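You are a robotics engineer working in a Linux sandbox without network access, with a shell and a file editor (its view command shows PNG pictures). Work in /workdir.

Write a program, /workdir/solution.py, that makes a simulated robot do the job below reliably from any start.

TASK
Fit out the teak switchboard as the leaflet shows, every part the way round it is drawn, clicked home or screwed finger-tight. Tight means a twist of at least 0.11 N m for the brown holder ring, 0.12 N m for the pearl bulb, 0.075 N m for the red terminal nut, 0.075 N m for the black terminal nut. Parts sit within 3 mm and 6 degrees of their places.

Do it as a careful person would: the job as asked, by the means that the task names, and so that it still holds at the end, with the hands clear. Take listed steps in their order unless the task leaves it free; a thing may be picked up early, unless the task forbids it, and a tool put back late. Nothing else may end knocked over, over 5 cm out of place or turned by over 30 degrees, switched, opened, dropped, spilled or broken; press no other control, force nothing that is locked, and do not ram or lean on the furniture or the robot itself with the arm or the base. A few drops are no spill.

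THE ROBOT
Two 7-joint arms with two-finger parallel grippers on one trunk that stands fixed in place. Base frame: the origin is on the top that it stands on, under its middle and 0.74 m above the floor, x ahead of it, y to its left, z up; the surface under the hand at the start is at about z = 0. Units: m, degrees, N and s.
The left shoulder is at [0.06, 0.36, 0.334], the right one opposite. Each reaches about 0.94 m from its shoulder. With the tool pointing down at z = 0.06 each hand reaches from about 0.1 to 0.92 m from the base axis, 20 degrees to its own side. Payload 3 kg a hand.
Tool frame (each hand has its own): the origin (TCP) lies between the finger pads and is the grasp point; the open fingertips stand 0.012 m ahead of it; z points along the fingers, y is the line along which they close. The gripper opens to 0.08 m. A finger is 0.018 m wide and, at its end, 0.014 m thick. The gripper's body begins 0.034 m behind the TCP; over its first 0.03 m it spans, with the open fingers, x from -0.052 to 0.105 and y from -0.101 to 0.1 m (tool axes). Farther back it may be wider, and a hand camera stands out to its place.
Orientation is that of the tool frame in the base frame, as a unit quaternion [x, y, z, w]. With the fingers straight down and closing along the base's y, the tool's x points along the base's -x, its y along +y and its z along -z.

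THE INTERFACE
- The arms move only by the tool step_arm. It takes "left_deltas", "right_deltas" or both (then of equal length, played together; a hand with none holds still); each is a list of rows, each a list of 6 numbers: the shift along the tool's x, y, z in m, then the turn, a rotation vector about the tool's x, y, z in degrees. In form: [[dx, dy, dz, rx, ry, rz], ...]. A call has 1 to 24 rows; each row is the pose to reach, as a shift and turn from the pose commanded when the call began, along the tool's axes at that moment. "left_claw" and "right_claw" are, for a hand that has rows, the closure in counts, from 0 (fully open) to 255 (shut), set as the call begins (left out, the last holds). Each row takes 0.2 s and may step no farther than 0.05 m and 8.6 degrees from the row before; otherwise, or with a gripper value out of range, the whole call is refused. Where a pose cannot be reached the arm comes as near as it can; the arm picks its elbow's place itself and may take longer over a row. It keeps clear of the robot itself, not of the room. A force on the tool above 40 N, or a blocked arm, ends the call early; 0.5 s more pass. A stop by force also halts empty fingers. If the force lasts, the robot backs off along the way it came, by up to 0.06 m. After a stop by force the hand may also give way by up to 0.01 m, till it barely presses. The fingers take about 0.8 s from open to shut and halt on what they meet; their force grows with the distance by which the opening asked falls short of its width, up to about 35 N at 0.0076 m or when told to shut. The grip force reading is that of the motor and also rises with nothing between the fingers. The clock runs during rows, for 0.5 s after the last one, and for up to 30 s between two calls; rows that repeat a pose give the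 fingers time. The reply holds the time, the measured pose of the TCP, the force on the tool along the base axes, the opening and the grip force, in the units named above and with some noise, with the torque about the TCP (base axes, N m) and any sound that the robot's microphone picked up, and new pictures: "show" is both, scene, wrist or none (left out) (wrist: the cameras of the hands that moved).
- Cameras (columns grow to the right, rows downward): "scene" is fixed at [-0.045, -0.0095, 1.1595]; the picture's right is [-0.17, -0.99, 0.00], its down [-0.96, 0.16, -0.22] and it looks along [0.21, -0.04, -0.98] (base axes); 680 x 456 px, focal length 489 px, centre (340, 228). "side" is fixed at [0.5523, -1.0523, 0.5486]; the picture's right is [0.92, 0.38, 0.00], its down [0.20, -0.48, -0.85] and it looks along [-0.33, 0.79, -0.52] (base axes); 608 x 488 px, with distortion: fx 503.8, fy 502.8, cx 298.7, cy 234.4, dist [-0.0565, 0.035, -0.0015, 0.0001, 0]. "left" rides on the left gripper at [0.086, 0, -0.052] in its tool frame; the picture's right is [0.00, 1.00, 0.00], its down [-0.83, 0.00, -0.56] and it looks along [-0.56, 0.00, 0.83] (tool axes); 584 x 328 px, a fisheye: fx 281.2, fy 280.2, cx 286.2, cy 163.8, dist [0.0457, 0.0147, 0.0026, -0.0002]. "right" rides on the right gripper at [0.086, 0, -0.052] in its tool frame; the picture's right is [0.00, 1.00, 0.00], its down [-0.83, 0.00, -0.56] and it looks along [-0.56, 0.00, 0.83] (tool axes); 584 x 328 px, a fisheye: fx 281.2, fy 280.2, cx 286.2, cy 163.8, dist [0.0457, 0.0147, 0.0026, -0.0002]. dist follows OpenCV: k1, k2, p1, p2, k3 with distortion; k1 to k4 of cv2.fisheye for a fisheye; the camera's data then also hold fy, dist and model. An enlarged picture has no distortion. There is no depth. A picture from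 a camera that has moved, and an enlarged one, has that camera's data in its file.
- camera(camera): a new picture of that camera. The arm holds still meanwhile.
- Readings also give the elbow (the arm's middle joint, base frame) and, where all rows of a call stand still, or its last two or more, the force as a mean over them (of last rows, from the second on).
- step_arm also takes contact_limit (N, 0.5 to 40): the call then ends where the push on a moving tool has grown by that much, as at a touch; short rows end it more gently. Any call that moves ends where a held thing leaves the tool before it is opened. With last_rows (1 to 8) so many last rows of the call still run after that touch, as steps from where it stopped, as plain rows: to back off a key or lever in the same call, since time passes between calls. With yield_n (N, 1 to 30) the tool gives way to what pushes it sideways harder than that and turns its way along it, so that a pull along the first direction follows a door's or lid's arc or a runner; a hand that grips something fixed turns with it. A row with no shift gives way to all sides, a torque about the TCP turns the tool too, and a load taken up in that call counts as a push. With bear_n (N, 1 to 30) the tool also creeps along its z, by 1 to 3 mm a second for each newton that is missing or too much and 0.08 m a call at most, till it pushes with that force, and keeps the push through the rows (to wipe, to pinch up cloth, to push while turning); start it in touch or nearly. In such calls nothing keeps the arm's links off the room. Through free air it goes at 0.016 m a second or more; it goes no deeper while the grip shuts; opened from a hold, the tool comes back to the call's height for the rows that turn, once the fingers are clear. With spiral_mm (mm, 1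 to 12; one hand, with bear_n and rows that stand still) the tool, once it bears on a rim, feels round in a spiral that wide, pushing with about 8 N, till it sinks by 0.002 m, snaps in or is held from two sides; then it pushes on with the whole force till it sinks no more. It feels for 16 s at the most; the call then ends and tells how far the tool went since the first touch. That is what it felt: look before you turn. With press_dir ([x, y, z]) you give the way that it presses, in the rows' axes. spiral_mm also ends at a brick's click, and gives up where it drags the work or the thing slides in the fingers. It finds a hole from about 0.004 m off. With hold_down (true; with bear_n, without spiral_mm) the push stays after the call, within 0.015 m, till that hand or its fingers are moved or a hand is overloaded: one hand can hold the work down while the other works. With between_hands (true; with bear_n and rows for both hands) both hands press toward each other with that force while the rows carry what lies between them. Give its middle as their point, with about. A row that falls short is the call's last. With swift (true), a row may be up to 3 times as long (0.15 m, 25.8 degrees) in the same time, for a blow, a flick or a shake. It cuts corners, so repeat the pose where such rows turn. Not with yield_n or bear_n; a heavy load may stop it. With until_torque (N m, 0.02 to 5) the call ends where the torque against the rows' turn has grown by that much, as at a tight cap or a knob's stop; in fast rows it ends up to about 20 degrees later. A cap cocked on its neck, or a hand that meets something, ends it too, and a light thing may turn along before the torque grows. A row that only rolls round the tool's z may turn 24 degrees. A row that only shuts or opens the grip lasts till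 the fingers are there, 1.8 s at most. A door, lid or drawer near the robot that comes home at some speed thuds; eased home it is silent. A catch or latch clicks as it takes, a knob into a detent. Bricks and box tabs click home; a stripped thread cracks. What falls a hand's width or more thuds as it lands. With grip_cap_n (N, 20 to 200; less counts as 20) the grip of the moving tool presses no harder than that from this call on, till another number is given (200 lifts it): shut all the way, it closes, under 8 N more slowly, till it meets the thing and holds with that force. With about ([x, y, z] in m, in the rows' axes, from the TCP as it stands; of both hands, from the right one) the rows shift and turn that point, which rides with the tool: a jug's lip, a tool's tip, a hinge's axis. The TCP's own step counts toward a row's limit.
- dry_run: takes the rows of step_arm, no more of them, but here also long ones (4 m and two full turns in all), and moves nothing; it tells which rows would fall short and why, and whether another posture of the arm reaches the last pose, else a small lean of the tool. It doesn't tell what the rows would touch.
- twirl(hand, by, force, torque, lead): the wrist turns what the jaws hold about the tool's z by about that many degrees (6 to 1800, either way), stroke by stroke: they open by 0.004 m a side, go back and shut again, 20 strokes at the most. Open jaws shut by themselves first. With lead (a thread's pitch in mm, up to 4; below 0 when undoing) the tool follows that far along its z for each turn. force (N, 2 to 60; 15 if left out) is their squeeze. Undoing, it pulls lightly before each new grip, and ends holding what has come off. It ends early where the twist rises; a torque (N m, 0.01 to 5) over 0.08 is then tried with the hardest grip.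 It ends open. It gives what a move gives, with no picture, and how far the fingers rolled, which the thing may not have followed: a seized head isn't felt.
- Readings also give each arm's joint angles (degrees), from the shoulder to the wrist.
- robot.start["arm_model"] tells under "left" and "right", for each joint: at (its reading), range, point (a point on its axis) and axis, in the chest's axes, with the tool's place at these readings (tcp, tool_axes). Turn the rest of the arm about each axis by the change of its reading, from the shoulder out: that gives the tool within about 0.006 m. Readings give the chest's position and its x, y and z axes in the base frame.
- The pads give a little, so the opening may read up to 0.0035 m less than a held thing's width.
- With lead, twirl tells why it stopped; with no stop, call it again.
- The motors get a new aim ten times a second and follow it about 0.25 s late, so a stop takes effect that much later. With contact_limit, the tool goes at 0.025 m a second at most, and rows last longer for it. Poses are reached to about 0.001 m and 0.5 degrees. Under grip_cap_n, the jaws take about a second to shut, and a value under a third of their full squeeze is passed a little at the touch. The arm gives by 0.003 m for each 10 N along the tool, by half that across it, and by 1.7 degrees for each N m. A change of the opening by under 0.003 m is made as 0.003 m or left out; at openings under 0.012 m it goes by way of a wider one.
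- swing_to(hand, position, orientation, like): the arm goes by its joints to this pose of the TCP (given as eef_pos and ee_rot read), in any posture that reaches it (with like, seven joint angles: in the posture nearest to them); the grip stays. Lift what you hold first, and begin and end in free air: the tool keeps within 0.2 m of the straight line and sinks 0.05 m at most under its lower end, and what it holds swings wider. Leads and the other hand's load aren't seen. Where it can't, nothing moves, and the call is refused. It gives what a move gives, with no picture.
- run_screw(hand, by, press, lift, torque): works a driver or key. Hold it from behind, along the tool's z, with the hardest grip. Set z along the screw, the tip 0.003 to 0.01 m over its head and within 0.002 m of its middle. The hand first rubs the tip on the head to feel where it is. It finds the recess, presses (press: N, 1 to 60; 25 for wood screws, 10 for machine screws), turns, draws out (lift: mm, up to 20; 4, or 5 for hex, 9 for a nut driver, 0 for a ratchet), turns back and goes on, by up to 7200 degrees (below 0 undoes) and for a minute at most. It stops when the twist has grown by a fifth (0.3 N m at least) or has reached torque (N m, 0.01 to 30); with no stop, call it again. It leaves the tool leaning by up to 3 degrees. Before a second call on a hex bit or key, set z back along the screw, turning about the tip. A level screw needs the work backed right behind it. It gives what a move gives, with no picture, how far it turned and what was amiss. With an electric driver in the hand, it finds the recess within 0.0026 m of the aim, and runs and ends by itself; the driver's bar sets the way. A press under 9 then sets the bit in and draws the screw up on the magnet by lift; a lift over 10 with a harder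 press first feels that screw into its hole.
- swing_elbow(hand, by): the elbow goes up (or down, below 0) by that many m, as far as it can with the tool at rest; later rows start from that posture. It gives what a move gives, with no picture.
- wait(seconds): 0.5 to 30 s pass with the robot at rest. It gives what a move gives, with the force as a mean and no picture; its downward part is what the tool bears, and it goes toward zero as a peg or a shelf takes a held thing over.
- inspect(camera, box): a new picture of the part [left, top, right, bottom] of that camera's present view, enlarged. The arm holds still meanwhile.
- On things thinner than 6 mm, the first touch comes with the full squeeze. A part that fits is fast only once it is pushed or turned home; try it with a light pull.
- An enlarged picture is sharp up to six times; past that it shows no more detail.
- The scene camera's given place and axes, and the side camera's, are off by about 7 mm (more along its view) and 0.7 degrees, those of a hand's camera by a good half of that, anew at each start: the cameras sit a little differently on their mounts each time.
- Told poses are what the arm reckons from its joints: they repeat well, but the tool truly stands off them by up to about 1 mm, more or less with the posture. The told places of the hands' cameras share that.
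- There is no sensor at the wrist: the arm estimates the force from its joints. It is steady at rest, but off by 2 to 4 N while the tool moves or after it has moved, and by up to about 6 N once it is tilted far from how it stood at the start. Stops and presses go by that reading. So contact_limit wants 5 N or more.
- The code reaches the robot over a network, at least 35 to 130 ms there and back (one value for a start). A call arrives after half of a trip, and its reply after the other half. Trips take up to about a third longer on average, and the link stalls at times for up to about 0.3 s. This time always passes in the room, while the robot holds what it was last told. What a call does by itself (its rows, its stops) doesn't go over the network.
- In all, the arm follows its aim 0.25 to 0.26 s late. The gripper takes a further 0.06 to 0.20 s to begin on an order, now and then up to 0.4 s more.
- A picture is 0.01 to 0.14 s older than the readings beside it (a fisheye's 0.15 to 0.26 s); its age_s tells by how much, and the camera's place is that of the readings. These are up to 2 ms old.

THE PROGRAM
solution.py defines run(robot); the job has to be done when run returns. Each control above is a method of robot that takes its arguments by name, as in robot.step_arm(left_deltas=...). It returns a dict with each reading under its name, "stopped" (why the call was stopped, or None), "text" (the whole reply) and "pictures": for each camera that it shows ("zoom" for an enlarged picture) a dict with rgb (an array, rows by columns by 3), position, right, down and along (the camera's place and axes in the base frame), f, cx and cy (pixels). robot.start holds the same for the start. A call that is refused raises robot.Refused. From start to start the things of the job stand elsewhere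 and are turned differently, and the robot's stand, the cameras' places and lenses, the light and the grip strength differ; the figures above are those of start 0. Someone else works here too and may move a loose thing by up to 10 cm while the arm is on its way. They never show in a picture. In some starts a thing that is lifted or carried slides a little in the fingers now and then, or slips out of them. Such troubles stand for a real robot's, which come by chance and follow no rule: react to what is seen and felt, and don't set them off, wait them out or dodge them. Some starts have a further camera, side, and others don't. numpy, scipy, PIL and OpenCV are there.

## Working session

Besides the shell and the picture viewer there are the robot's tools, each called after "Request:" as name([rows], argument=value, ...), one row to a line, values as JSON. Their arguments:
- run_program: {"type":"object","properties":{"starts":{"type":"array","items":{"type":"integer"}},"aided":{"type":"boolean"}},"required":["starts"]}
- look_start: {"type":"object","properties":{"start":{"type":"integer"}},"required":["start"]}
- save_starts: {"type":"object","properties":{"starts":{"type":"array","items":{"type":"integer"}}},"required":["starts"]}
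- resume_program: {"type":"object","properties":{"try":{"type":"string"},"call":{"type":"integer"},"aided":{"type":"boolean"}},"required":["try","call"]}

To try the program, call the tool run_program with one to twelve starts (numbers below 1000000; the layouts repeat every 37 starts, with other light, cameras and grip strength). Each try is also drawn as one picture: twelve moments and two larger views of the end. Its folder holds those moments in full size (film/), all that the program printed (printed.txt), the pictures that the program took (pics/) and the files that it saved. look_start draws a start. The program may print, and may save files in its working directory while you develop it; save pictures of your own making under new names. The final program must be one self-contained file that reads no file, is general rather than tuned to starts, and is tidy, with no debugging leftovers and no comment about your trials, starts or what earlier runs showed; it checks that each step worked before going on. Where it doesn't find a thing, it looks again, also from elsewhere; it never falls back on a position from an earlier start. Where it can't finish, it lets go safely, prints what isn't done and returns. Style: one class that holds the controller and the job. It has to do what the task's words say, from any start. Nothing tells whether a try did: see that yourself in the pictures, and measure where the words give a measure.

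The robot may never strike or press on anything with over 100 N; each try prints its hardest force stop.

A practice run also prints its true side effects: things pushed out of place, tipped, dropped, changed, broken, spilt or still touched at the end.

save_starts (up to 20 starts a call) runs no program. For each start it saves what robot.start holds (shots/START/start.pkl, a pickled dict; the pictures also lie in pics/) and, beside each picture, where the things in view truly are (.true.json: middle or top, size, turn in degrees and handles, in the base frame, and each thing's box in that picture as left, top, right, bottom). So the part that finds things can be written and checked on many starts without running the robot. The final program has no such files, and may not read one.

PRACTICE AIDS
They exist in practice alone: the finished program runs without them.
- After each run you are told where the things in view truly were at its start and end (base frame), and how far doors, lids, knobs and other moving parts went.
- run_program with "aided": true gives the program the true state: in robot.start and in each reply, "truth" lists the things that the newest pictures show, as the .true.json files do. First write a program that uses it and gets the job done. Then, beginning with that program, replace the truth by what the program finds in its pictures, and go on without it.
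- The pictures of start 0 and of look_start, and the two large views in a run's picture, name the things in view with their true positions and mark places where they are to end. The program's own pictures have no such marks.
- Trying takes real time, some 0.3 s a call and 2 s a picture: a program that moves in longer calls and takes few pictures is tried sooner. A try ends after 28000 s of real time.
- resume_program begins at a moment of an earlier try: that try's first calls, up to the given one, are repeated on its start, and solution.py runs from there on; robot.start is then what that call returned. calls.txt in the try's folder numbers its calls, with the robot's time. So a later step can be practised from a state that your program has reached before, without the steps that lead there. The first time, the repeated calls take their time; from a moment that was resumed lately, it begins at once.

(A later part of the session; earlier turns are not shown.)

```bash
cd /workdir; wc -l src/*; cat src/h_robot.py
```

```text
  166 src/a_geometry.py
  210 src/b_shapes.py
  167 src/c_edges.py
   86 src/d_board.py
  223 src/d_parts.py
   50 src/e_arm.py
  117 src/f_room.py
  170 src/g_plans.py
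  574 src/h_robot.py
 1763 total
# ---------------------------------------------------------------- the controller and the job

MOUNT = shift(0.086, 0, -0.052) @ turn(y=-34.25) @ turn(z=90)   # a hand's camera in its tool frame
SIGHT = turn(y=-26)[:3, 2]              # the middle of what that camera sees past the fingers
# Where a hand looks over the table from: its bearing and distance from its shoulder, and its tilt.
LOOKOUTS = ((-65, 0.33, 26), (-42, 0.47, 12), (-8, 0.47, 12), (0, 0.33, 26), (30, 0.47, 12), (65, 0.33, 26))
LOOKOUT_HEIGHT = 0.38
WIDE_OPEN = 0.0805
ATTEMPTS = 16                           # for each part


def placed(things):
    return [(SHAPES[thing.kind].solids, thing.pose) for thing in things if thing.pose is not None]


class Fitter:
    """Drives the robot through the leaflet's steps. A step that goes wrong raises RuntimeError."""

    def __init__(self, robot):
        self.robot = robot
        self.readings = robot.start
        self.arms = {hand: read_arm(robot.start["arm_model"][hand], robot.start["chest position"]) for hand in HANDS}
        self.fixtures = [(TRUNK, UPRIGHT)] + [(ARM_FOOT, shift(*arm.shoulder[:2])) for arm in self.arms.values()]
        self.relief = np.zeros(MAP_CELLS, np.float32)
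        for solids, pose in self.fixtures:
            pile_up(self.relief, solids, pose, 5 * MM if solids is TRUNK else 20 * MM)
        self.board = None
        # For each camera: the error of its mount, the colour it gives to grey and where it sees the board.
        self.eyes = {hand: Record(error=np.eye(4), grey=np.ones(3), board=None) for hand in HANDS}
        # A thing that is `tumbled` may be any way up; one that is `loose` may lean on something.
        unknown = Record(pose=None, lost=True, fitted=False, tumbled=False, loose=0.0, seat=None)
        self.parts = [amended(unknown, kind=seat.kind, seat=seat, tumbled=seat.kind == "tester") for seat in SEATS]
        self.round_rest = amended(unknown, kind="round rest")
        self.things = [*self.parts, self.round_rest, amended(unknown, kind="square rest")]
        self.mirages = []                               # sightings that a close look did not bear out
        self.snags = {hand: [] for hand in HANDS}       # poses of a hand that did not work out
        self.hand = HANDS[0]                            # the hand at work; the other one is parked
        self.bound_for = None                           # the grasp or set-down that it is making for
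        self.load = None

    # ------------------------------------------------------------ moving

    def call(self, control, **arguments):
        try:
            reply = getattr(self.robot, control)(**arguments)
        except self.robot.Refused as refusal:
            raise RuntimeError(f"{control} was refused: {refusal}") from None
        if "left_eef_pos" in reply:
            self.readings = reply
        return reply

    @property
    def tool(self):
        pose = shift(*self.readings[self.hand + "_eef_pos"])
        pose[:3, :3] = Rotation.from_quat(self.readings[self.hand + "_ee_rot"]).as_matrix()
        return pose

    @property
    def opening(self):
        return self.readings[self.hand + "_grip_width"]

    def others(self, thing):
        return [other for other in self.things if other is not thing]

    def room(self, without=None):
        """What the planning has to know of the surroundings."""
        relief = self.relief.copy()
        for solids, pose in placed(self.others(without)):
            pile_up(relief, solids, pose)
        return Record(layers=widen(relief), arms=self.arms, snags=self.snags, board=self.board)

    def rows(self, poses):
        """Poses as the robot takes them; their turns run on past half a circle."""
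        rows, swing = [], np.zeros(3)
        for change in inverse(self.tool) @ np.array(poses):
            least = rotation_vector(change)
            swing = least + 360 * unit(least) * round((swing - least) @ unit(least) / 360)
            rows.append([*change[:3, 3].tolist(), *swing.tolist()])
        return {self.hand + "_deltas": rows}

    def shortfall(self, poses):
        """By how much the working hand would miss some poses on a way through them; a degree counts as a millimetre."""
        poses = poses[::-1][::1 + len(poses) // 24][::-1]
        text = self.call("dry_run", **self.rows(poses))["text"]
        return max((float(length) + MM * float(angle) + MM
                    for length, angle in re.findall(r"short by ([\d.]+) m and ([\d.]+)", text)), default=0.0)

    def step(self, poses, opening=None, **options):
        """One call that takes the hand through some poses."""
        if opening is not None:
            options[self.hand + "_claw"] = int(np.clip(round(255 * (1 - opening / WIDE_OPEN)), 0, 255))
        return self.call("step_arm", **self.rows(poses), **options)

    def follow(self, poses, goal, **options):
        """Go through some poses and come to rest at a goal. Only a touch that was asked for may end that early."""
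        poses = [*poses, goal, goal]
        for first in range(0, len(poses), 24):
            piece = poses[first:first + 24]
            stopped = self.step(piece, **options)["stopped"]
            self.check_load()
            if stopped and "contact_limit" in options:
                return
            if stopped or not close(self.tool, piece[-1], 0.012, 3):
                raise RuntimeError(f"the {self.hand} hand did not get through: {stopped or 'it fell short'}")

    def slide(self, goal, stride=0.02, **options):
        self.follow(paced(np.array([self.tool, goal]), stride), goal, **options)

    def feel(self, goal, by_way_of=None):
        """Go gently toward a pose till something is touched; returns the distance that is left."""
        corner = self.tool if by_way_of is None else by_way_of
        self.follow(paced(np.array([self.tool, corner, goal]), 3.5 * MM), goal, contact_limit=7)
        return apart(self.tool, goal)[0]

    def travel(self, goal, floor=0.0, opening=None):
        cargo = np.zeros((0, 3))
        if self.load:
            cargo = carry(inverse(self.load.grasp), skin(SHAPES[self.load.thing.kind].solids, 0.012))
        tried = {}
        for rows in routes(self.room(), self.hand, self.tool, goal, max(self.opening, opening or 0), cargo, floor):
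            tried.setdefault(self.shortfall(rows), rows)
            if 0 in tried:
                break
        if not tried:
            raise RuntimeError(f"the {self.hand} hand has no free way")
        self.follow(tried[min(tried)], goal, opening=opening)

    def lookout(self, bearing, distance, tilt):
        shoulder = self.arms[self.hand].shoulder
        return (shift(*shoulder[:2], LOOKOUT_HEIGHT) @ turn(z=np.sign(shoulder[1]) * bearing)
                @ shift(distance) @ turn(y=tilt) @ DOWN)

    def park(self):
        home = self.lookout(*LOOKOUTS[-1])
        if not close(self.tool, home, 0.02, 5):
            self.travel(home, LOOKOUT_HEIGHT if self.board is None else 0.2)

    def use(self, hand):
        if hand != self.hand:
            self.park()
            self.hand = hand

        self.step([self.tool], opening)

    def check_load(self):
        if self.load and self.opening < 0.005:
            thing, self.load = self.load.thing, None
            thing.lost = thing.tumbled = True
            self.bound_for = None
            raise RuntimeError(f"the {thing.kind} slipped out of the fingers")

    def let_go(self, pose, gap):
        """Open the fingers and leave the load at a pose."""
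        load, self.load = self.load, None
        load.thing.pose, load.thing.loose = pose, 0.0
        self.set_grip(load.width + 2 * gap)

    # ------------------------------------------------------------ looking

    def look(self, point, radius):
        """An enlarged picture, by the working hand's camera, of what lies about a point."""
        lens = self.robot.start["pictures"][self.hand]
        size = np.array(lens["rgb"].shape[1::-1])
        ray = carry(inverse(self.tool @ MOUNT), point)
        middle = np.clip((lens["cx"], lens["cy"]) + lens["f"] * unit(ray[:2]) * np.arccos(unit(ray)[2]), 40, size - 40)
        half = np.minimum(lens["f"] * np.arctan(radius / np.linalg.norm(ray)), np.minimum(middle, size - middle))
        box = [int(edge) for edge in (*middle - half, *middle + half)]
        view = make_view(self.call("inspect", camera=self.hand, box=box)["pictures"]["zoom"])
        view.eye, view.fingers = self.eyes[self.hand], [(fingers(self.opening), self.tool)]
        view.pose = view.told @ view.eye.error
        return view

    def cargo(self):
        return [(SHAPES[self.load.thing.kind].solids, self.tool @ inverse(self.load.grasp))] if self.load else []

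    def sweep(self, swerve):
        """Pictures of the whole table by both hands; swerve turns their lookouts aside."""
        views = []
        for hand in (self.hand, *set(HANDS) - {self.hand}):
            self.use(hand)
            for bearing, distance, tilt in LOOKOUTS:
                self.travel(self.lookout(bearing + swerve, distance, tilt), LOOKOUT_HEIGHT, WIDE_OPEN)
                views.append(self.look(carry(self.tool, MOUNT[:3, 3] + SIGHT), 0.6))
        return views

    def circle_board(self, swerve):
        """Pictures of the board by the working hand, from all the sides that it can get to."""
        arm, middle, views = self.arms[self.hand], self.board[:3, 3], []
        bearing = np.degrees(np.arctan2(*(middle - arm.shoulder)[1::-1]))
        for roll, tilt in ((50, 15), (-20, 26), (-90, 5), (-160, 0)):
            ways = [Record(hand=self.hand, opening=WIDE_OPEN, cost=(abs(rolled) + abs(tilted)) / 10,
                           grasp=turn(z=bearing - arm.sense * (roll + rolled + swerve)) @ turn(y=tilt + tilted)
                           @ DOWN @ shift(*-(MOUNT[:3, 3] + 0.27 * SIGHT)))
                    for rolled in range(-30, 31, 15) for tilted in range(-30, 31, 10)]
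            for way in possible(self.room(), ways, shift(*middle))[:1]:
                self.travel(shift(*middle) @ way.grasp, 0.2)
                views.append(self.look(middle, 0.15))
        return views

    def get_bearings(self, swerve):
        """Find the board and the leaflet, learn how the cameras sit, and find the parts."""
        for self.hand in sorted(HANDS, key=lambda hand: -self.readings[hand + "_eef_pos"][2]):
            self.park()
        views = self.sweep(swerve)
        board, support = find_board(views)
        if support < 0.35:
            raise RuntimeError("the board is not to be seen")
        leaflet, _ = find_leaflet(views, board)
        self.board = board
        pile_up(self.relief, [*LEAFLET.solids, BEHIND_LEAFLET], leaflet, 3 * MM)
        for hand in HANDS:
            self.use(hand)
            eye, nearer = self.eyes[hand], self.circle_board(swerve)
            views += nearer
            eye.board, eye.error, support = calibrate(
                [view for view in views if view.eye is eye and glimpse(view, board[:3, 3])[1]], board)
            if support < 0.6 or not nearer:
                raise RuntimeError(f"the {hand} camera does not show the board clearly")
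        self.board = between(*(eye.board for eye in self.eyes.values()), [0.5])[0]
        for view in views:
            view.pose = view.told @ view.eye.error
        leaflet, _ = find_leaflet(views, self.board)
        for fixture in ((BOARD.solids, self.board), (LEAFLET.solids, leaflet)):
            self.fixtures.append(fixture)
            pile_up(self.relief, *fixture)
        for eye in self.eyes.values():
            grey = np.median(np.vstack([self.see_table(view) for view in views if view.eye is eye]), 0)
            eye.grey = grey / grey.mean()
        self.take_stock(views, thorough=True)

    def see_table(self, view):
        """Mark where a view shows the table; returns the colours there."""
        view.depth = depth_of(view, self.fixtures + view.fingers + self.cargo())
        view.table = depth_of(view, [([TABLE], self.board)]) < view.depth
        return cv2.resize(view.rgb, view.table.shape[::-1], interpolation=cv2.INTER_AREA)[view.table]

    def take_stock(self, views, thorough):
        """Check the loose things that some views should show, and look in them for those that are lost."""
        for view in views:
            self.see_table(view)
            study(view, view.table, view.eye.grey)
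        for thing in self.things:
            if thing.pose is not None and not thing.fitted:
                clear = [amended(view, depth=np.minimum(view.depth, depth_of(view, placed(self.others(thing)))))
                         for view in views if glimpse(view, middle_of(thing))[1]]
                if any(share_shown(view, SHAPES[thing.kind], thing.pose) > 0.9 for view in clear):
                    thing.lost = fit_resting(clear, SHAPES[thing.kind], thing.pose)[1] < 0.3 or (thing.lost and thorough)
        lost = [thing for thing in self.things if thing.lost]
        for thing, one in zip(lost, self.hunt(views, lost, thorough)):
            if one:
                thing.pose, thing.loose, thing.lost = one.pose, one.loose, False
                thing.tumbled |= lean(one.pose) > 20

    def hunt(self, views, lost, thorough):
        """A sighting, or None, for each lost thing: standing, else lying, else leaning, else on the board."""
        found, chosen = [], [None] * len(lost)
        for stage, enough in enumerate((1, 1, 0.7, 0.55)[:4 if thorough else 2]):
            settled = [one and (one.merit > enough or not thing.tumbled) for thing, one in zip(lost, chosen)]
            kinds = {thing.kind for thing, sure in zip(lost, settled) if not sure and (thing.seat or stage == 0)}
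            known = [thing for thing in self.things if not thing.lost] + list(itertools.compress(chosen, settled))
            for view in views if kinds else []:
                ground = view.table if stage < 3 else depth_of(view, [(BOARD.solids, self.board)]) < FAR
                view.unexplained = cv2.resize(np.float32(ground & (depth_of(view, placed(known)) == FAR)), tuple(view.size // 2))
            for kind in sorted(kinds):
                form = SHAPES[kind]
                raised = [shift(z=BOARD_HEIGHT) @ stance for stance in form.attitudes + form.leanings]
                stances = (form.attitudes[:1], form.attitudes[1:], form.leanings, raised)[stage]
                for one in sightings(views, kind, stances, 10 * (stage > 1)):
                    one.merit *= self.credit(one, known) * (1 if thorough else 0.85) * (0.9 if one.loose else 1)
                    found.append(one)
            chosen = share_out(found, [thing.kind for thing in lost])
        return chosen

    def credit(self, one, known):
        """How far to believe a sighting: not at all inside something else, and less where one has misled."""
        middle = middle_of(one)
        for solids, pose in self.fixtures + placed(thing for thing in known if "rest" not in thing.kind):
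            if any((body.planes @ inverse(pose) @ (*middle, 1)).max() < 3 * MM for body in solids):
                return 0.0
        return 0.7 ** sum(mirage.kind == one.kind and np.linalg.norm(middle_of(mirage) - middle) < 0.01
                          and mirage.pose[:3, 2] @ one.pose[:3, 2] > 0.9 for mirage in self.mirages)

    def doubt(self, thing):
        self.mirages.append(amended(thing))
        thing.lost = True

    def search(self, thing):
        """Look for a lost thing all over the table and the board, each time from other places."""
        for swerve in (0, 12, -10):
            self.take_stock(self.sweep(swerve) + self.circle_board(swerve), thorough=True)
            if not thing.lost:
                return
        raise LookupError(f"the {thing.kind} is nowhere to be seen")

    def look_at(self, thing):
        view = self.look(middle_of(thing), SHAPES[thing.kind].radius + 0.02)
        view.depth = depth_of(view, self.fixtures + view.fingers + self.cargo() + placed(self.others(thing)))
        view.blocked = share_shown(view, SHAPES[thing.kind], thing.pose) < 0.5
        return view

    def measure(self, thing, views, changes=()):
        """Measure where a thing rests; changes are turns of it that might suit the views better."""
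        form = SHAPES[thing.kind]
        fits = [fit_resting(views, form, pose, (5, 4, 3, 2, 1.2, 1), thing.loose)
                for pose in (thing.pose, *(turned_over(thing, change) for change in changes))]
        pose, support = max(fits, key=lambda fit: fit[1] + 0.04 * (fit is fits[0]))
        if support < 0.42:
            self.doubt(thing)
            raise RuntimeError(f"the {thing.kind} is not where it seemed to be")
        thing.pose = pose

    def examine(self, thing):
        """From above a thing, see that it is still there and which way up and round it is. Returns the view."""
        form, expected = SHAPES[thing.kind], middle_of(thing)
        self.take_stock([self.look(expected, 0.18)], thorough=False)
        if np.linalg.norm(middle_of(thing) - expected) > 0.015:
            raise RuntimeError(f"the {thing.kind} has moved")
        changes = [turn(y=flip) @ turn(z=spin) for flip in (0, 180) for spin in range(0, form.alike or 90, 90)]
        for again in (False, True):
            if again:
                self.travel(shift(z=0.02) @ self.tool @ shift(x=-0.04))
            view = self.look_at(thing)
            if view.blocked:
                continue
            self.measure(thing, [view], changes[1:] if thing.tumbled else ())
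            thing.lost = False
            if not len(form.ink):
                return view
            pose, clearness = read_ink([view], form, thing.pose)
            if clearness > 0.06 and (form.alike or lean(pose) < 20):
                thing.pose = turned_over(thing, inverse(thing.pose) @ pose)
                self.measure(thing, [view])
            if clearness > 0.06 or lean(pose) > 20:
                return view
        if thing.tumbled and not view.blocked:
            thing.pose = turned_over(thing, turn(y=180))
        raise RuntimeError(f"the face of the {thing.kind} is not to be seen")

    def see_load(self, wary):
        """See how the load sits in the fingers. Returns the view."""
        load, form = self.load, SHAPES[self.load.thing.kind]
        view = self.look(carry(self.tool @ inverse(load.grasp), form.middle / 2), form.radius + 0.04)
        view.depth = depth_of(view, self.fixtures + view.fingers + placed(self.things))
        held, support = fit_held(view, form, self.tool, inverse(load.square), wary)
        if support > 0.5:
            load.grasp = inverse(held)
        return view

    # ------------------------------------------------------------ handling

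    def choose(self, thing):
        """The best way to take a thing, or None: to fit it if that goes well from where it is, else to move it."""
        room, choices = self.room(without=thing), []
        for search in (None, *SEARCHES):
            if search:
                ways = possible(room, ways_to_lift(SHAPES[thing.kind], thing.pose, *search), thing.pose)
                ways = ways_to_move(room, thing, ways, self.rests_for(thing))
            else:
                ways = possible(room, ways_to_fit(room, thing.seat), thing.pose)
            for way in ways:
                way.cost += apart(self.tool, thing.pose @ way.grasp)[1] / 400 if way.hand == self.hand else 0.5
            for way in ranked(ways)[:25]:
                grasp = thing.pose @ way.grasp
                cramped = way.hand == self.hand and grasp[0, 3] < 0.3 and close(self.tool, grasp, 0.15, 60)
                short = self.shortfall([withdrawn(grasp, 0.04), grasp]) / MM if cramped else 0
                choices = ranked([*choices, amended(way, cost=way.cost + short, strain=way.strain + short)])
                if not short:
                    break
            if choices and choices[0].strain < 3.3:
                break
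        return choices[0] if choices else None

    def rests_for(self, thing):
        rest = self.round_rest
        return [rest.pose[:3, 3]] if thing.kind == "bulb" and not rest.lost else []

    def next_to_take(self, part):
        """The part and a way to take it or, if it is hemmed in, the same for a neighbour."""
        def distance(other):
            return np.linalg.norm(middle_of(other) - middle_of(part))

        for thing in sorted((other for other in self.parts if not other.fitted and not other.lost), key=distance):
            way = distance(thing) < 0.14 and self.choose(thing)
            if way:
                return thing, way
        self.doubt(part)
        raise RuntimeError(f"neither hand can get at the {part.kind}")

    def pick(self, thing, way):
        """Take a thing, measuring it on the way down."""
        self.use(way.hand)
        self.bound_for = thing.pose @ way.grasp
        self.travel(withdrawn(self.bound_for, HOVER), opening=way.opening)
        first = self.examine(thing)
        way = self.choose(thing)
        if not way:
            raise RuntimeError(f"the {thing.kind} is hemmed in")
        self.use(way.hand)
        self.bound_for = thing.pose @ way.grasp
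        if not close(self.tool, withdrawn(self.bound_for, HOVER), 0.004, 3):
            self.travel(withdrawn(self.bound_for, HOVER))
        reach = 0.016 - carry(inverse(way.grasp), SHAPES[thing.kind].corners)[:, 2].min()
        self.slide(withdrawn(self.bound_for, reach + 0.012), opening=way.opening)
        second = self.look_at(thing)
        if not second.blocked:
            self.measure(thing, [second])
            if thing.loose or self.tool[2, 0] < -0.1:
                self.measure(thing, [first, second])
        grasp = thing.pose @ way.grasp
        if self.feel(grasp, by_way_of=withdrawn(grasp, reach)) > (4 if way.goal is None else 2.5) * MM:
            raise RuntimeError(f"the fingers met something on their way to the {thing.kind}")
        self.set_grip(0)
        if self.opening < 0.008 or (way.goal is not None and not -4.5 * MM < self.opening - way.width < 2 * MM):
            self.set_grip(way.opening)
            raise RuntimeError(f"the fingers missed the {thing.kind}")
        self.load, thing.pose = amended(way, thing=thing, square=way.grasp), None
        self.slide(withdrawn(grasp, 0.035), 0.012)
        self.bound_for = None

    def set_down(self):
        """Leave the load on a free spot of the table."""
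        load, thing = self.load, self.load.thing
        moves = ways_to_move(self.room(), thing, [amended(load, cost=0)], self.rests_for(thing))
        if not moves:
            raise RuntimeError(f"there is nowhere to leave the {thing.kind}")
        place = moves[0].place
        self.bound_for = place @ load.grasp
        self.travel(withdrawn(self.bound_for, HOVER))
        self.take_stock([self.look(place[:3, 3], 0.18)], thorough=False)
        if not possible(self.room(), [load], place):
            raise RuntimeError("the spot is not free any more")
        for rest in self.rests_for(thing):
            if np.linalg.norm(rest - place[:3, 3]) < 0.01:
                self.measure(self.round_rest, [self.look_at(self.round_rest)])
                place = shift(*self.round_rest.pose[:3, 3] - rest) @ place
        self.see_load(wary=not close(load.grasp, load.square, 3 * MM, 3))
        goal = place @ load.grasp
        goal = shift(z=dip(goal, -MM) - 0.5 * MM) @ goal
        self.slide(shift(z=0.035) @ goal)
        if self.feel(goal) > 0.01:
            raise RuntimeError(f"the {thing.kind} met something on its way down")
        self.let_go(grounded(SHAPES[thing.kind], place), PICK_GAP)
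        thing.pose = turned_over(thing, UPRIGHT)
        self.slide(withdrawn(self.tool, 0.05), 0.012)
        self.bound_for = None

    def aim(self, wary):
        """Bring the load just over its seat, by a picture of both. Returns the part's pose when it is home."""
        load, seat, board = self.load, self.load.thing.seat, self.eyes[self.hand].board
        self.bound_for = board @ load.goal @ load.grasp
        self.travel(shift(z=seat.depth + 0.014) @ self.bound_for)
        view = self.see_load(wary)
        if not close(load.grasp, load.square, 0.012, 8):
            raise RuntimeError(f"the {seat.kind} has shifted in the fingers")
        view.depth = depth_of(view, view.fingers + self.cargo() + placed(self.things))
        seen, support = fit_pose([view], BOARD, board, (1, 1, 0, 0, 0, 0), (2, 1.5, 1))
        home = (seen if support > 0.5 else board) @ load.goal
        self.feel(shift(z=seat.depth + 0.002) @ home @ load.grasp)
        return home

    def press(self, force, spiral):
        """Bear down, feeling round for the way in; tells whether the last sound was a click."""
        reply = self.step([self.tool] * 3, bear_n=force, spiral_mm=spiral, press_dir=(-self.tool[2, :3]).tolist())
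        self.check_load()
        return bool(re.search(r"heard: .*(snap|click)\w*$", reply["text"], re.MULTILINE))

    def height_over(self, home):
        return (self.tool @ inverse(self.load.grasp) - home)[2, 3]

    def push_home(self):
        """Push the load into its seat till it clicks."""
        thing = self.load.thing
        for spiral in (3, 5, 7):
            home = self.aim(wary=spiral > 3)
            clicked = self.press(20, spiral)
            if not clicked and self.height_over(home) < thing.seat.depth - 3 * MM:
                clicked = self.press(29, 1)
            if clicked:
                self.let_go(home, SEAT_GAP)
                return
            self.feel(shift(z=thing.seat.depth + 0.004) @ home @ self.load.grasp)
            if self.height_over(home) < 4 * MM:
                self.let_go(home, SEAT_GAP)
                return
        raise RuntimeError(f"the {thing.kind} does not click home")

    def screw_home(self):
        """Set the load on its thread and turn it till it is tight."""
        load, thing, thread = self.load, self.load.thing, self.load.thing.seat.thread
        for spiral in (3, 5, 7):
            home = self.aim(wary=spiral > 3)
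            self.feel(shift(z=thread.length - 3 * MM) @ home @ load.grasp)
            if self.height_over(home) > thread.length + 1.5 * MM:
                self.press(8, spiral)
            if self.height_over(home) < thread.length + 1.5 * MM:
                break
        else:
            raise RuntimeError(f"the {thing.kind} does not find its thread")
        if not close(load.grasp, load.square, 2 * MM, 2):
            self.set_grip(load.width + 2 * SEAT_GAP)
            self.slide(shift(z=thread.length) @ home @ load.square, 3 * MM)
        self.load, thing.pose, rolled = None, home, 0.0
        needed = 360 * thread.length / MM / thread.pitch
        for _ in range(6):
            reply = self.call("twirl", hand=self.hand, by=min(1440, 1.5 * needed - rolled + 10), force=15,
                              torque=thread.torque, lead=thread.pitch)
            rolled += abs(reply.get("fingers rolled", 0))
            tight = "torque asked" in (reply["stopped"] or "")
            if (tight and rolled > 0.7 * needed) or rolled > 1.5 * needed:
                break
        if not tight or rolled < 0.7 * needed:
            raise RuntimeError(f"the {thing.kind} does not screw home")

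    def back_off(self):
        """After a setback, remember the pose that did not work out and rise into free air."""
        if self.bound_for is not None:
            self.snags[self.hand].append(self.bound_for)
            self.bound_for = None
        with contextlib.suppress(RuntimeError):
            if self.tool[2, 3] < 0.16:
                self.slide(withdrawn(self.tool, 0.05), 0.012)

    # ------------------------------------------------------------ the job

    def persist(self, task, attempts):
        """Call task(attempt) till it tells that it is done, backing off after each setback."""
        for attempt in range(attempts):
            try:
                if task(attempt):
                    return
            except RuntimeError as setback:
                print(f"Setback: {setback}.")
                self.back_off()
        raise LookupError("no way to go on was found")

    def advance(self, part):
        """Take a part one move nearer to its seat; tells whether it is home."""
        if self.load:
            self.set_down()
        if part.lost:
            self.search(part)
        self.pick(*self.next_to_take(part))
        if self.load.thing is not part or self.load.goal is None:
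            return False
        if part.seat.thread:
            self.screw_home()
        else:
            self.push_home()
        part.fitted, self.bound_for = True, None
        self.back_off()
        return True

    def stand_clear(self):
        if self.load:
            self.set_down()
        self.park()
        return True

    def run(self):
        try:
            self.persist(lambda attempt: self.get_bearings(8 * attempt) or True, 3)
            for part in self.parts:
                self.persist(lambda attempt: self.advance(part), ATTEMPTS)
        except LookupError as failure:
            print(f"Stopped: {failure}.")
        with contextlib.suppress(LookupError):
            self.persist(lambda attempt: self.stand_clear(), 4)
        left = [part.kind for part in self.parts if not part.fitted]
        print(f"Not fitted: {', '.join(left)}." if left else "The switchboard is fitted out.")


def run(robot):
    Fitter(robot).run()
```

```bash
cd /workdir; cat src/a_geometry.py src/b_shapes.py
```

```text
"""Fit out the test switchboard with two arms.

Lengths are metres and angles degrees, except in the shape tables, which are in millimetres.
Poses are 4 x 4 matrices. The board's frame has its origin in the middle of its face plate,
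x along the row of switches, y toward the leaflet and z up. A part's frame has its origin under
its foot and the board's axes when it sits the way round that the leaflet draws it.
"""
import contextlib
import itertools
import re
from types import SimpleNamespace as Record

import cv2
import numpy as np
from scipy.optimize import linear_sum_assignment
from scipy.spatial import ConvexHull
from scipy.spatial.transform import Rotation

MM = 0.001
HANDS = ("left", "right")


# ---------------------------------------------------------------- poses

def shift(x=0.0, y=0.0, z=0.0):
    pose = np.eye(4)
    pose[:3, 3] = x, y, z
    return pose


def turn(x=0.0, y=0.0, z=0.0):
    """The turn about a rotation vector given in degrees."""
    pose = np.eye(4)
    pose[:3, :3] = cv2.Rodrigues(np.radians([float(x), float(y), float(z)]))[0]
    return pose


def inverse(pose):
    back = np.eye(4)
    back[:3, :3] = pose[:3, :3].T
    back[:3, 3] = -pose[:3, 3] @ pose[:3, :3]
    return back


def carry(pose, points):
    return np.asarray(points) @ pose[:3, :3].T + pose[:3, 3]


def carry_each(poses, points):
    return points @ poses[:, :3, :3].transpose(0, 2, 1) + poses[:, None, :3, 3]


def apart(pose, other):
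    """The distance and the angle between two poses."""
    difference = pose - other
    chord = np.linalg.norm(difference[..., :3, :3], axis=(-1, -2)) / np.sqrt(8)
    return np.linalg.norm(difference[..., :3, 3], axis=-1), 2 * np.degrees(np.arcsin(np.minimum(chord, 1)))


def close(pose, other, distance, angle):
    gap, swing = apart(pose, other)
    return gap < distance and swing < angle


def rotation_vector(pose):
    return Rotation.from_matrix(pose[:3, :3]).as_rotvec(degrees=True)


def heading(pose):
    return np.degrees(np.arctan2(pose[1, 0], pose[0, 0]))


def lean(pose):
    """The angle between a frame's z axis and the vertical."""
    return np.degrees(np.arccos(np.clip(pose[2, 2], -1, 1)))


def wrap(angle, period=360.0):
    return (angle + period / 2) % period - period / 2


def unit(vectors):
    vectors = np.asarray(vectors, float)
    return vectors / (np.linalg.norm(vectors, axis=-1, keepdims=True) + 1e-12)


def about(point, motion):
    """A motion whose turn is centred on the given point."""
    return shift(*point) @ motion @ shift(*-np.asarray(point))


# ---------------------------------------------------------------- shapes

def section(z, width, length=None, radius=None, at=(0, 0)):
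    """Corners of a level outline: a circle, or a rectangle with rounded corners."""
    if length is None:
        length, radius = width, width / 2
    radius = radius or 0.0
    steps = 1 if radius == 0 else 3 if radius < 2.2 else 5 if radius < 6 else 9
    corners = []
    for quarter, (sx, sy) in enumerate(((1, 1), (-1, 1), (-1, -1), (1, -1))):
        for angle in np.radians(90 * quarter + np.linspace(0, 90, steps)):
            corners.append((at[0] + sx * (width / 2 - radius) + radius * np.cos(angle),
                            at[1] + sy * (length / 2 - radius) + radius * np.sin(angle), z))
    corners = np.array(corners) * MM
    return corners[np.linalg.norm(corners - np.roll(corners, 1, 0), axis=1) > 1e-7]


def solid(colour, *sections):
    """The convex body spanned by some outlines."""
    corners = np.vstack(sections)
    planes = np.unique(ConvexHull(corners).equations.round(6), axis=0)
    middle = (corners.min(0) + corners.max(0)) / 2
    return Record(colour=colour, corners=corners, planes=planes, middle=middle,
                  radius=np.linalg.norm(corners - middle, axis=1).max())


def prism(colour, bottom, top, width, length=None, radius=None, at=(0, 0)):
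    return solid(colour, section(bottom, width, length, radius, at), section(top, width, length, radius, at))


def pillow(colour, bottom, top, width, length, radius):
    """A box with all its edges rounded."""
    sections = []
    for angle in np.radians((0, 45, 90)):
        inset, rise = radius * (1 - np.cos(angle)), radius * (1 - np.sin(angle))
        for z in (bottom + rise, top - rise):
            sections.append(section(z, width - 2 * inset, length - 2 * inset, round(radius - inset, 6)))
    return solid(colour, *sections)


def lathe(colour, *profile, at=(0, 0)):
    """A round body from pairs of height and diameter."""
    return solid(colour, *(section(z, diameter, at=at) for z, diameter in profile))


def mark(colour, corners):
    """An outline that shows on an upper face; its colour, if any, fills it."""
    return Record(colour=colour, corners=corners)


def shape(solids, marks=(), **facts):
    corners = np.vstack([body.corners for body in solids])
    middle = (corners.min(0) + corners.max(0)) / 2
    return Record(solids=list(solids), marks=list(marks), corners=corners, middle=middle,
                  radius=np.linalg.norm(corners - middle, axis=1).max(), **facts)


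def pierce(starts, rays, body, grow=0.0):
    """The shares of their length at which rays enter and leave a convex body; a miss leaves first."""
    outside = starts @ body.planes[:, :3].T + body.planes[:, 3] - grow
    slope = rays @ body.planes[:, :3].T
    slope[np.abs(slope) < 1e-12] = 1e-12
    crossing = -outside / slope
    return np.where(slope < 0, crossing, 0).max(-1, initial=0), np.where(slope > 0, crossing, 1).min(-1, initial=1)


def skin(solids, spacing):
    """Points spread over the surfaces of some bodies."""
    points = []
    for body in solids:
        low, high = body.corners.min(0), body.corners.max(0)
        grid = np.array(list(itertools.product(*map(np.linspace, low, high, 2 + ((high - low) // spacing).astype(int)))))
        rays = grid[((grid == low) | (grid == high)).any(1)] - body.middle
        points.append(body.middle + rays * pierce(body.middle, rays, body)[1][:, None])
    return np.vstack(points)
# ---------------------------------------------------------------- the things of the job

UPRIGHT = np.eye(4)


def pinch(height, width, across=None):
    """A hold on a part: the pads' height on it, its width there and the closing line's heading.

    A round part has no heading: it can be held any way round. Each frame has the closing line for its y axis.
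    """
    headings = range(0, 360, 15) if across is None else (across, across + 180)
    return Record(frames=np.array([shift(z=height * MM) @ turn(z=angle - 90) for angle in headings]),
                  width=width * MM, flat=across is not None)


def endwise(corners):
    """The hold between the foot and the top of a part that lies on its side."""
    bottom, top = corners[:, 2].min(), corners[:, 2].max()
    middle = shift(*corners[corners[:, 2] == bottom, :2].mean(0), (bottom + top) / 2)
    return Record(frames=np.array([middle @ turn(x=90), middle @ turn(x=-90)]), width=top - bottom, flat=False)


def grounded(form, pose, level=0.0):
    """The pose raised or lowered till the shape touches a level."""
    return shift(z=level - carry(pose, form.corners)[:, 2].min()) @ pose


def part(colour, solids, marks=(), *, stands=0, lies=90, holds=(), spare_holds=(),
         period, alike=None, ink=(), ink_sign=1):
    """A loose part, known by its colour; it leans by `stands` on its foot and by `lies` on its side.

    holds suit fitting it and spare_holds moving it about. It looks the same after a turn by
    `period` (0: any turn), its outline after a turn by `alike`; the ink spots, lighter
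    (ink_sign 1) or darker (-1) than their face, tell those turns apart.
    """
    spots = skin([body for body in solids if body.colour == colour], 5 * MM)
    for patch in marks:
        if patch.colour == "open":
            spots = spots[np.linalg.norm(spots[:, :2], axis=1) > patch.corners[:, 0].max()]
    form = shape(solids, marks, colour=colour, spots=spots[::1 + len(spots) // 120],
                 holds=list(holds), spare_holds=list(spare_holds), period=period,
                 alike=period if alike is None else alike, ink=np.array(ink) * MM, ink_sign=ink_sign)
    form.spare_holds.append(endwise(form.corners))
    sides = [turn(x=lies) @ turn(z=angle) for angle in range(0, form.alike or 90, 90)]
    form.attitudes = [grounded(form, pose) for pose in (turn(x=stands), *sides, turn(x=180))]
    form.leanings = [grounded(form, turn(x=angle) @ side) for side in sides for angle in (-55, -30, 40)]
    return form


def switch_module(colour):
    rocker = [solid(colour, MM * np.array([(x, end * y, z) for x in (-8.6, 8.6)
                                           for y, z in ((0, 32), (17, 32), (0, 33.1), (17, 35.2))]))
              for end in (1, -1)]
    return part(colour, [prism("slate", 0, 24, 20.6, 40.6), pillow(colour, 24, 33, 24.6, 44.6, 1.3), *rocker],
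                lies=85, holds=[pinch(35, 44.6, 90)], period=180,
                spare_holds=[pinch(31, 44.6, 90), pinch(31, 24.6, 0), pinch(10, 40.6, 90), pinch(10, 20.6, 0)])


def square_module(solids, marks, ink):
    return part("white", [prism("slate", 0, 24, 40.6, 40.6), *solids], marks, lies=85,
                holds=[pinch(35, 44.6, 90), pinch(35, 44.6, 0)], period=360, alike=90, ink=ink, ink_sign=-1,
                spare_holds=[pinch(z, width, across) for z, width in ((31, 44.6), (10, 40.6)) for across in (0, 90)])


def pilot_light(colour):
    return part(colour, [prism("black", 0, 23, 15.6), prism("grey", 23, 26, 20.8),
                         lathe(colour, (26, 18), (34.3, 18), (37.4, 12.2))],
                lies=84, holds=[pinch(33.4, 20.8)], spare_holds=[pinch(29, 20.8), pinch(10, 15.6)], period=0)


def terminal_nut(colour):
    return part(colour, [lathe(colour, (0, 16), (12.8, 16), (15, 9))],
                holds=[pinch(12, 16)], spare_holds=[pinch(12, 16), pinch(3, 16)], period=0)


def capacitor(colour, diameter, height):
    return part(colour, [lathe(colour, (0, diameter), (height - 1, diameter), (height, diameter - 2))],
                [mark("olive", section(height + 0.2, diameter - 4))],
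                holds=[pinch(height - 12, diameter)], spare_holds=[pinch(height - 15, diameter), pinch(15, diameter)],
                period=180, alike=0, ink=[(x, y, height + 0.4) for x in np.linspace(-1.8, 1.8, 7) for y in (-4, 4)])


def blot(x, y, z, half):
    return [(x + dx, y + dy, z) for dx in np.linspace(-half, half, 7) for dy in np.linspace(-half, half, 7)]


PINS = (((0, 11), 7, 1), ((9.5, -11), 5, 6), ((-9.5, -11), 5, 6))        # place, diameter, height of the tip

SHAPES = {
    "red switch": switch_module("red"),
    "white switch": switch_module("white"),
    "green switch": switch_module("green"),
    "regulator": square_module(
        [pillow("white", 24, 33, 44.6, 44.6, 1.3), prism("grey", 33, 42.6, 6)], [],
        [spot for angle in np.radians(np.linspace(-45, 225, 6))
         for spot in blot(16 * np.cos(angle), 16 * np.sin(angle), 33, 2.2)]),
    "outlet": square_module(
        [prism("white", 24, 33, 44.6, 44.6)],
        [mark(None, section(33, 44.6, 44.6))] + [mark("black", section(33, size + 0.9, at=at)) for at, size, _ in PINS],
        [spot for at, _, _ in PINS for spot in blot(*at, 33, 1.8)]),
    "fuse carrier": part(
        "white", [prism("grey", 0, 16, 14.8, 44.8), pillow("white", 16, 20, 23, 54, 1), pillow("white", 16, 36, 13, 40, 2.4)],
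        holds=[pinch(32, 13, 0), pinch(32, 40, 90)], period=180,
        spare_holds=[pinch(34, 13, 0), pinch(34, 40, 90), pinch(18, 54, 90), pinch(18, 23, 0)]),
    "orange pilot light": pilot_light("orange"),
    "blue pilot light": pilot_light("blue"),
    "red nut": terminal_nut("red"),
    "black nut": terminal_nut("black"),
    "grey capacitor": capacitor("grey", 27, 50),
    "blue capacitor": capacitor("blue", 30, 56),
    "knob": part(
        "black", [lathe("black", (0, 24), (14.8, 24), (16.2, 21.6))],
        holds=[pinch(12.5, 24, 22.5 + 45 * flat) for flat in range(4)], spare_holds=[pinch(12.5, 24), pinch(3.5, 24)],
        period=360, alike=0, ink=[(x, y, 16.4) for x in (-0.4, 0, 0.4) for y in np.linspace(3, 9.5, 8)]),
    "tester": part(
        "yellow", [pillow("yellow", 20.4, 44.4, 40, 40, 4.2)]
        + [lathe("brass", (tip, size - 2), (tip + 1, size), (20.4, size), at=at) for at, size, tip in PINS],
        holds=[pinch(34, 40, 0), pinch(34, 40, 90)], spare_holds=[pinch(32.4, 40, 0), pinch(32.4, 40, 90)],
        stands=12.8, period=360, ink=[spot for x in (-11.3, 0, 11.3) for spot in blot(x, 7.7, 44.4, 2)], ink_sign=-1),
    "holder ring": part(
        "brown", [lathe("brown", (0, 49), (15, 49), (16, 47))], [mark("open", section(16, 38.5))],
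        holds=[pinch(12, 49)], spare_holds=[pinch(12, 49), pinch(4, 49)], period=0),
    "bulb": part(
        "white", [lathe("grey", (0, 11), (6.3, 26), (24.4, 26)), lathe("white", (24.4, 26), (34, 28.4)),
                  lathe("white", *[(50.8 + 22.5 * np.sin(a), 45 * np.cos(a)) for a in np.radians(np.arange(-48, 90, 12))])],
        lies=78, holds=[pinch(50.8, 45)], spare_holds=[pinch(50.8, 45)], period=0),
    "square rest": part("wood", [prism("wood", 0, 24, 46, 46)],
                        [mark(None, section(24, 46, 46)), mark("open", section(24, 32, 32))], period=90),
    "round rest": part("wood", [prism("wood", 0, 24, 48)],
                       [mark(None, section(24, 48)), mark("open", section(24, 28))], period=0),
}


def seat(kind, x, y, z, mouth, **thread):
    """Where a part belongs on the board: its foot's place, and the height at which the foot enters.

    A thread has a pitch (mm), a length over which the part is turned, and a finger-tight torque (N m).
    """
    return Record(kind=kind, pose=shift(x * MM, y * MM, z * MM), depth=(mouth - z) * MM,
                  thread=Record(**thread) if thread else None)


# In the order of the leaflet's steps.
SEATS = (
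    seat("red switch", -75, -40, -24, 0),
    seat("white switch", -37, -40, -24, 0),
    seat("green switch", 1, -40, -24, 0),

    seat("regulator", 52, -40, -24, 0),
    seat("outlet", 118, -40, -24, 0),

    seat("fuse carrier", -128, 36, 0, 16),
    seat("fuse carrier", -84, 36, 0, 16),
    seat("orange pilot light", -141, -40, -23, 0),
    seat("blue pilot light", -108, -40, -23, 0),

    seat("red nut", 52, 56, 6.3, 16, pitch=0.8, length=5 * MM, torque=0.12),
    seat("black nut", 52, 18, 6.3, 16, pitch=0.8, length=5 * MM, torque=0.12),
    seat("grey capacitor", 97, 36, 0, 14),
    seat("blue capacitor", 137, 36, 0, 14),

    seat("tester", 118, -40, -11.4, 8),
    seat("knob", 52, -40, 10, 19),

    seat("holder ring", -12, 36, 9.2, 34, pitch=2.0, length=6 * MM, torque=0.2),
    seat("bulb", -12, 36, 9.5, 34, pitch=3.6, length=9.5 * MM, torque=0.2),
)

BOARD_HEIGHT = 41.8 * MM
OPENINGS = ([section(0, 16.2, at=(x, -40)) for x in (-141, -108)]
            + [section(0, 21.6, 41.6, at=(x, -40)) for x in (-75, -37, 1)]
            + [section(0, 41.6, 41.6, at=(x, -40)) for x in (52, 118)])
BOARD = shape(
    [prism(None, -42, 0, 320, 160), prism(None, -42, -36, 354, 22),
     prism("white", 0, 6, 60, at=(-12, 36)), prism("brass", 6, 34, 37, at=(-12, 36)),
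     prism("grey", 0, 14, 33.8, at=(97, 36)), prism("grey", 0, 14, 36.8, at=(137, 36))]
    + [prism("white", 0, 15.7, 26.5, 56.6, at=(x, 36)) for x in (-128, -84)]
    + [prism("grey", 0, 6, 18, at=(52, y)) for y in (18, 56)] + [prism("brass", 6, 15, 5, at=(52, y)) for y in (18, 56)],
    [mark(None, corners) for corners in (
        section(0, 320, 160), *OPENINGS, *(section(0.2, 18, 5, at=(x, -12.5)) for x in (-141, -108, -75, 1)),
        *(section(15.7, *size, at=(x, 36)) for x in (-128, -84) for size in ((16.1, 45.9), (26.5, 56.6))),
        section(32.7, 27.7, at=(-12, 36)), section(14, 29.5, at=(97, 36)), section(14, 32.5, at=(137, 36)),
        section(14, 33.8, at=(97, 36)), section(14, 36.8, at=(137, 36)))])

TABLE = prism(None, -60, -42, 1160, 800, at=(0, 20))

# The leaflet's frame has its origin in the middle of its lower edge; y points away from the reader.
LEAFLET_SHEET = MM * np.array([(210, 128.5, 232), (-210, 128.5, 232), (-210, 0, 4), (210, 0, 4)])
LEAFLET = shape([solid(None, LEAFLET_SHEET - (0, 0, MM), section(0, 420, 260, at=(0, 130)))], [mark(None, LEAFLET_SHEET)])
BEHIND_LEAFLET = prism(None, 0, 1500, 3000, 500, at=(0, 490))

# The robot: what stands on the table in the base frame, and a hand in its tool frame.
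TRUNK = [prism(None, 0, 40, 90), prism(None, 0, 115, 120, 50, at=(-25, 0)), prism(None, 0, 1500, 300, 40, at=(-145, 0))]
ARM_FOOT = [lathe(None, (0, 150), (110, 130)), prism(None, 0, 120, 130, 170, at=(-90, 0)), prism(None, 0, 420, 128),
            solid(None, MM * np.array([(x, side * y, z) for x, y in ((22, 75), (2, 96), (-140, 72))
                                       for side in (1, -1) for z in (0, 16)]))]
PALM = [solid(None, section(-34, 38, 202, 8), section(-95, 63, 206, 12), section(-126, 63, 206, 12)),
        prism(None, -92, -45, 26, 38, at=(-40, 0)),
        solid(None, MM * np.array([(x, y, z) for y in (-16, 16) for x, z in ((76, -59), (96, -45), (106, -61), (86, -75))])),
        solid(None, MM * np.array([(x, y, z) for y in (-6, 6) for x, z in ((30, -98), (30, -84), (86, -72), (86, -58))])),
        prism(None, -290, -100, 100)]
PAD_AHEAD = 3 * MM                      # the middle of the pads lies this far ahead of the tool's origin


def fingers(opening):
    """Both fingers at an opening given in metres."""
    return [solid(None, *(section(z, width, outer - inner, at=(0, side * (opening / MM + inner + outer) / 2))
                          for z, width, inner, outer in piece))
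            for side in (1, -1)
            for piece in (((12, 18, 0, 12), (-6, 18, 0, 18)), ((-6, 18, 5, 18), (-24, 21, 10, 26), (-38, 21, 8, 27)))]
```

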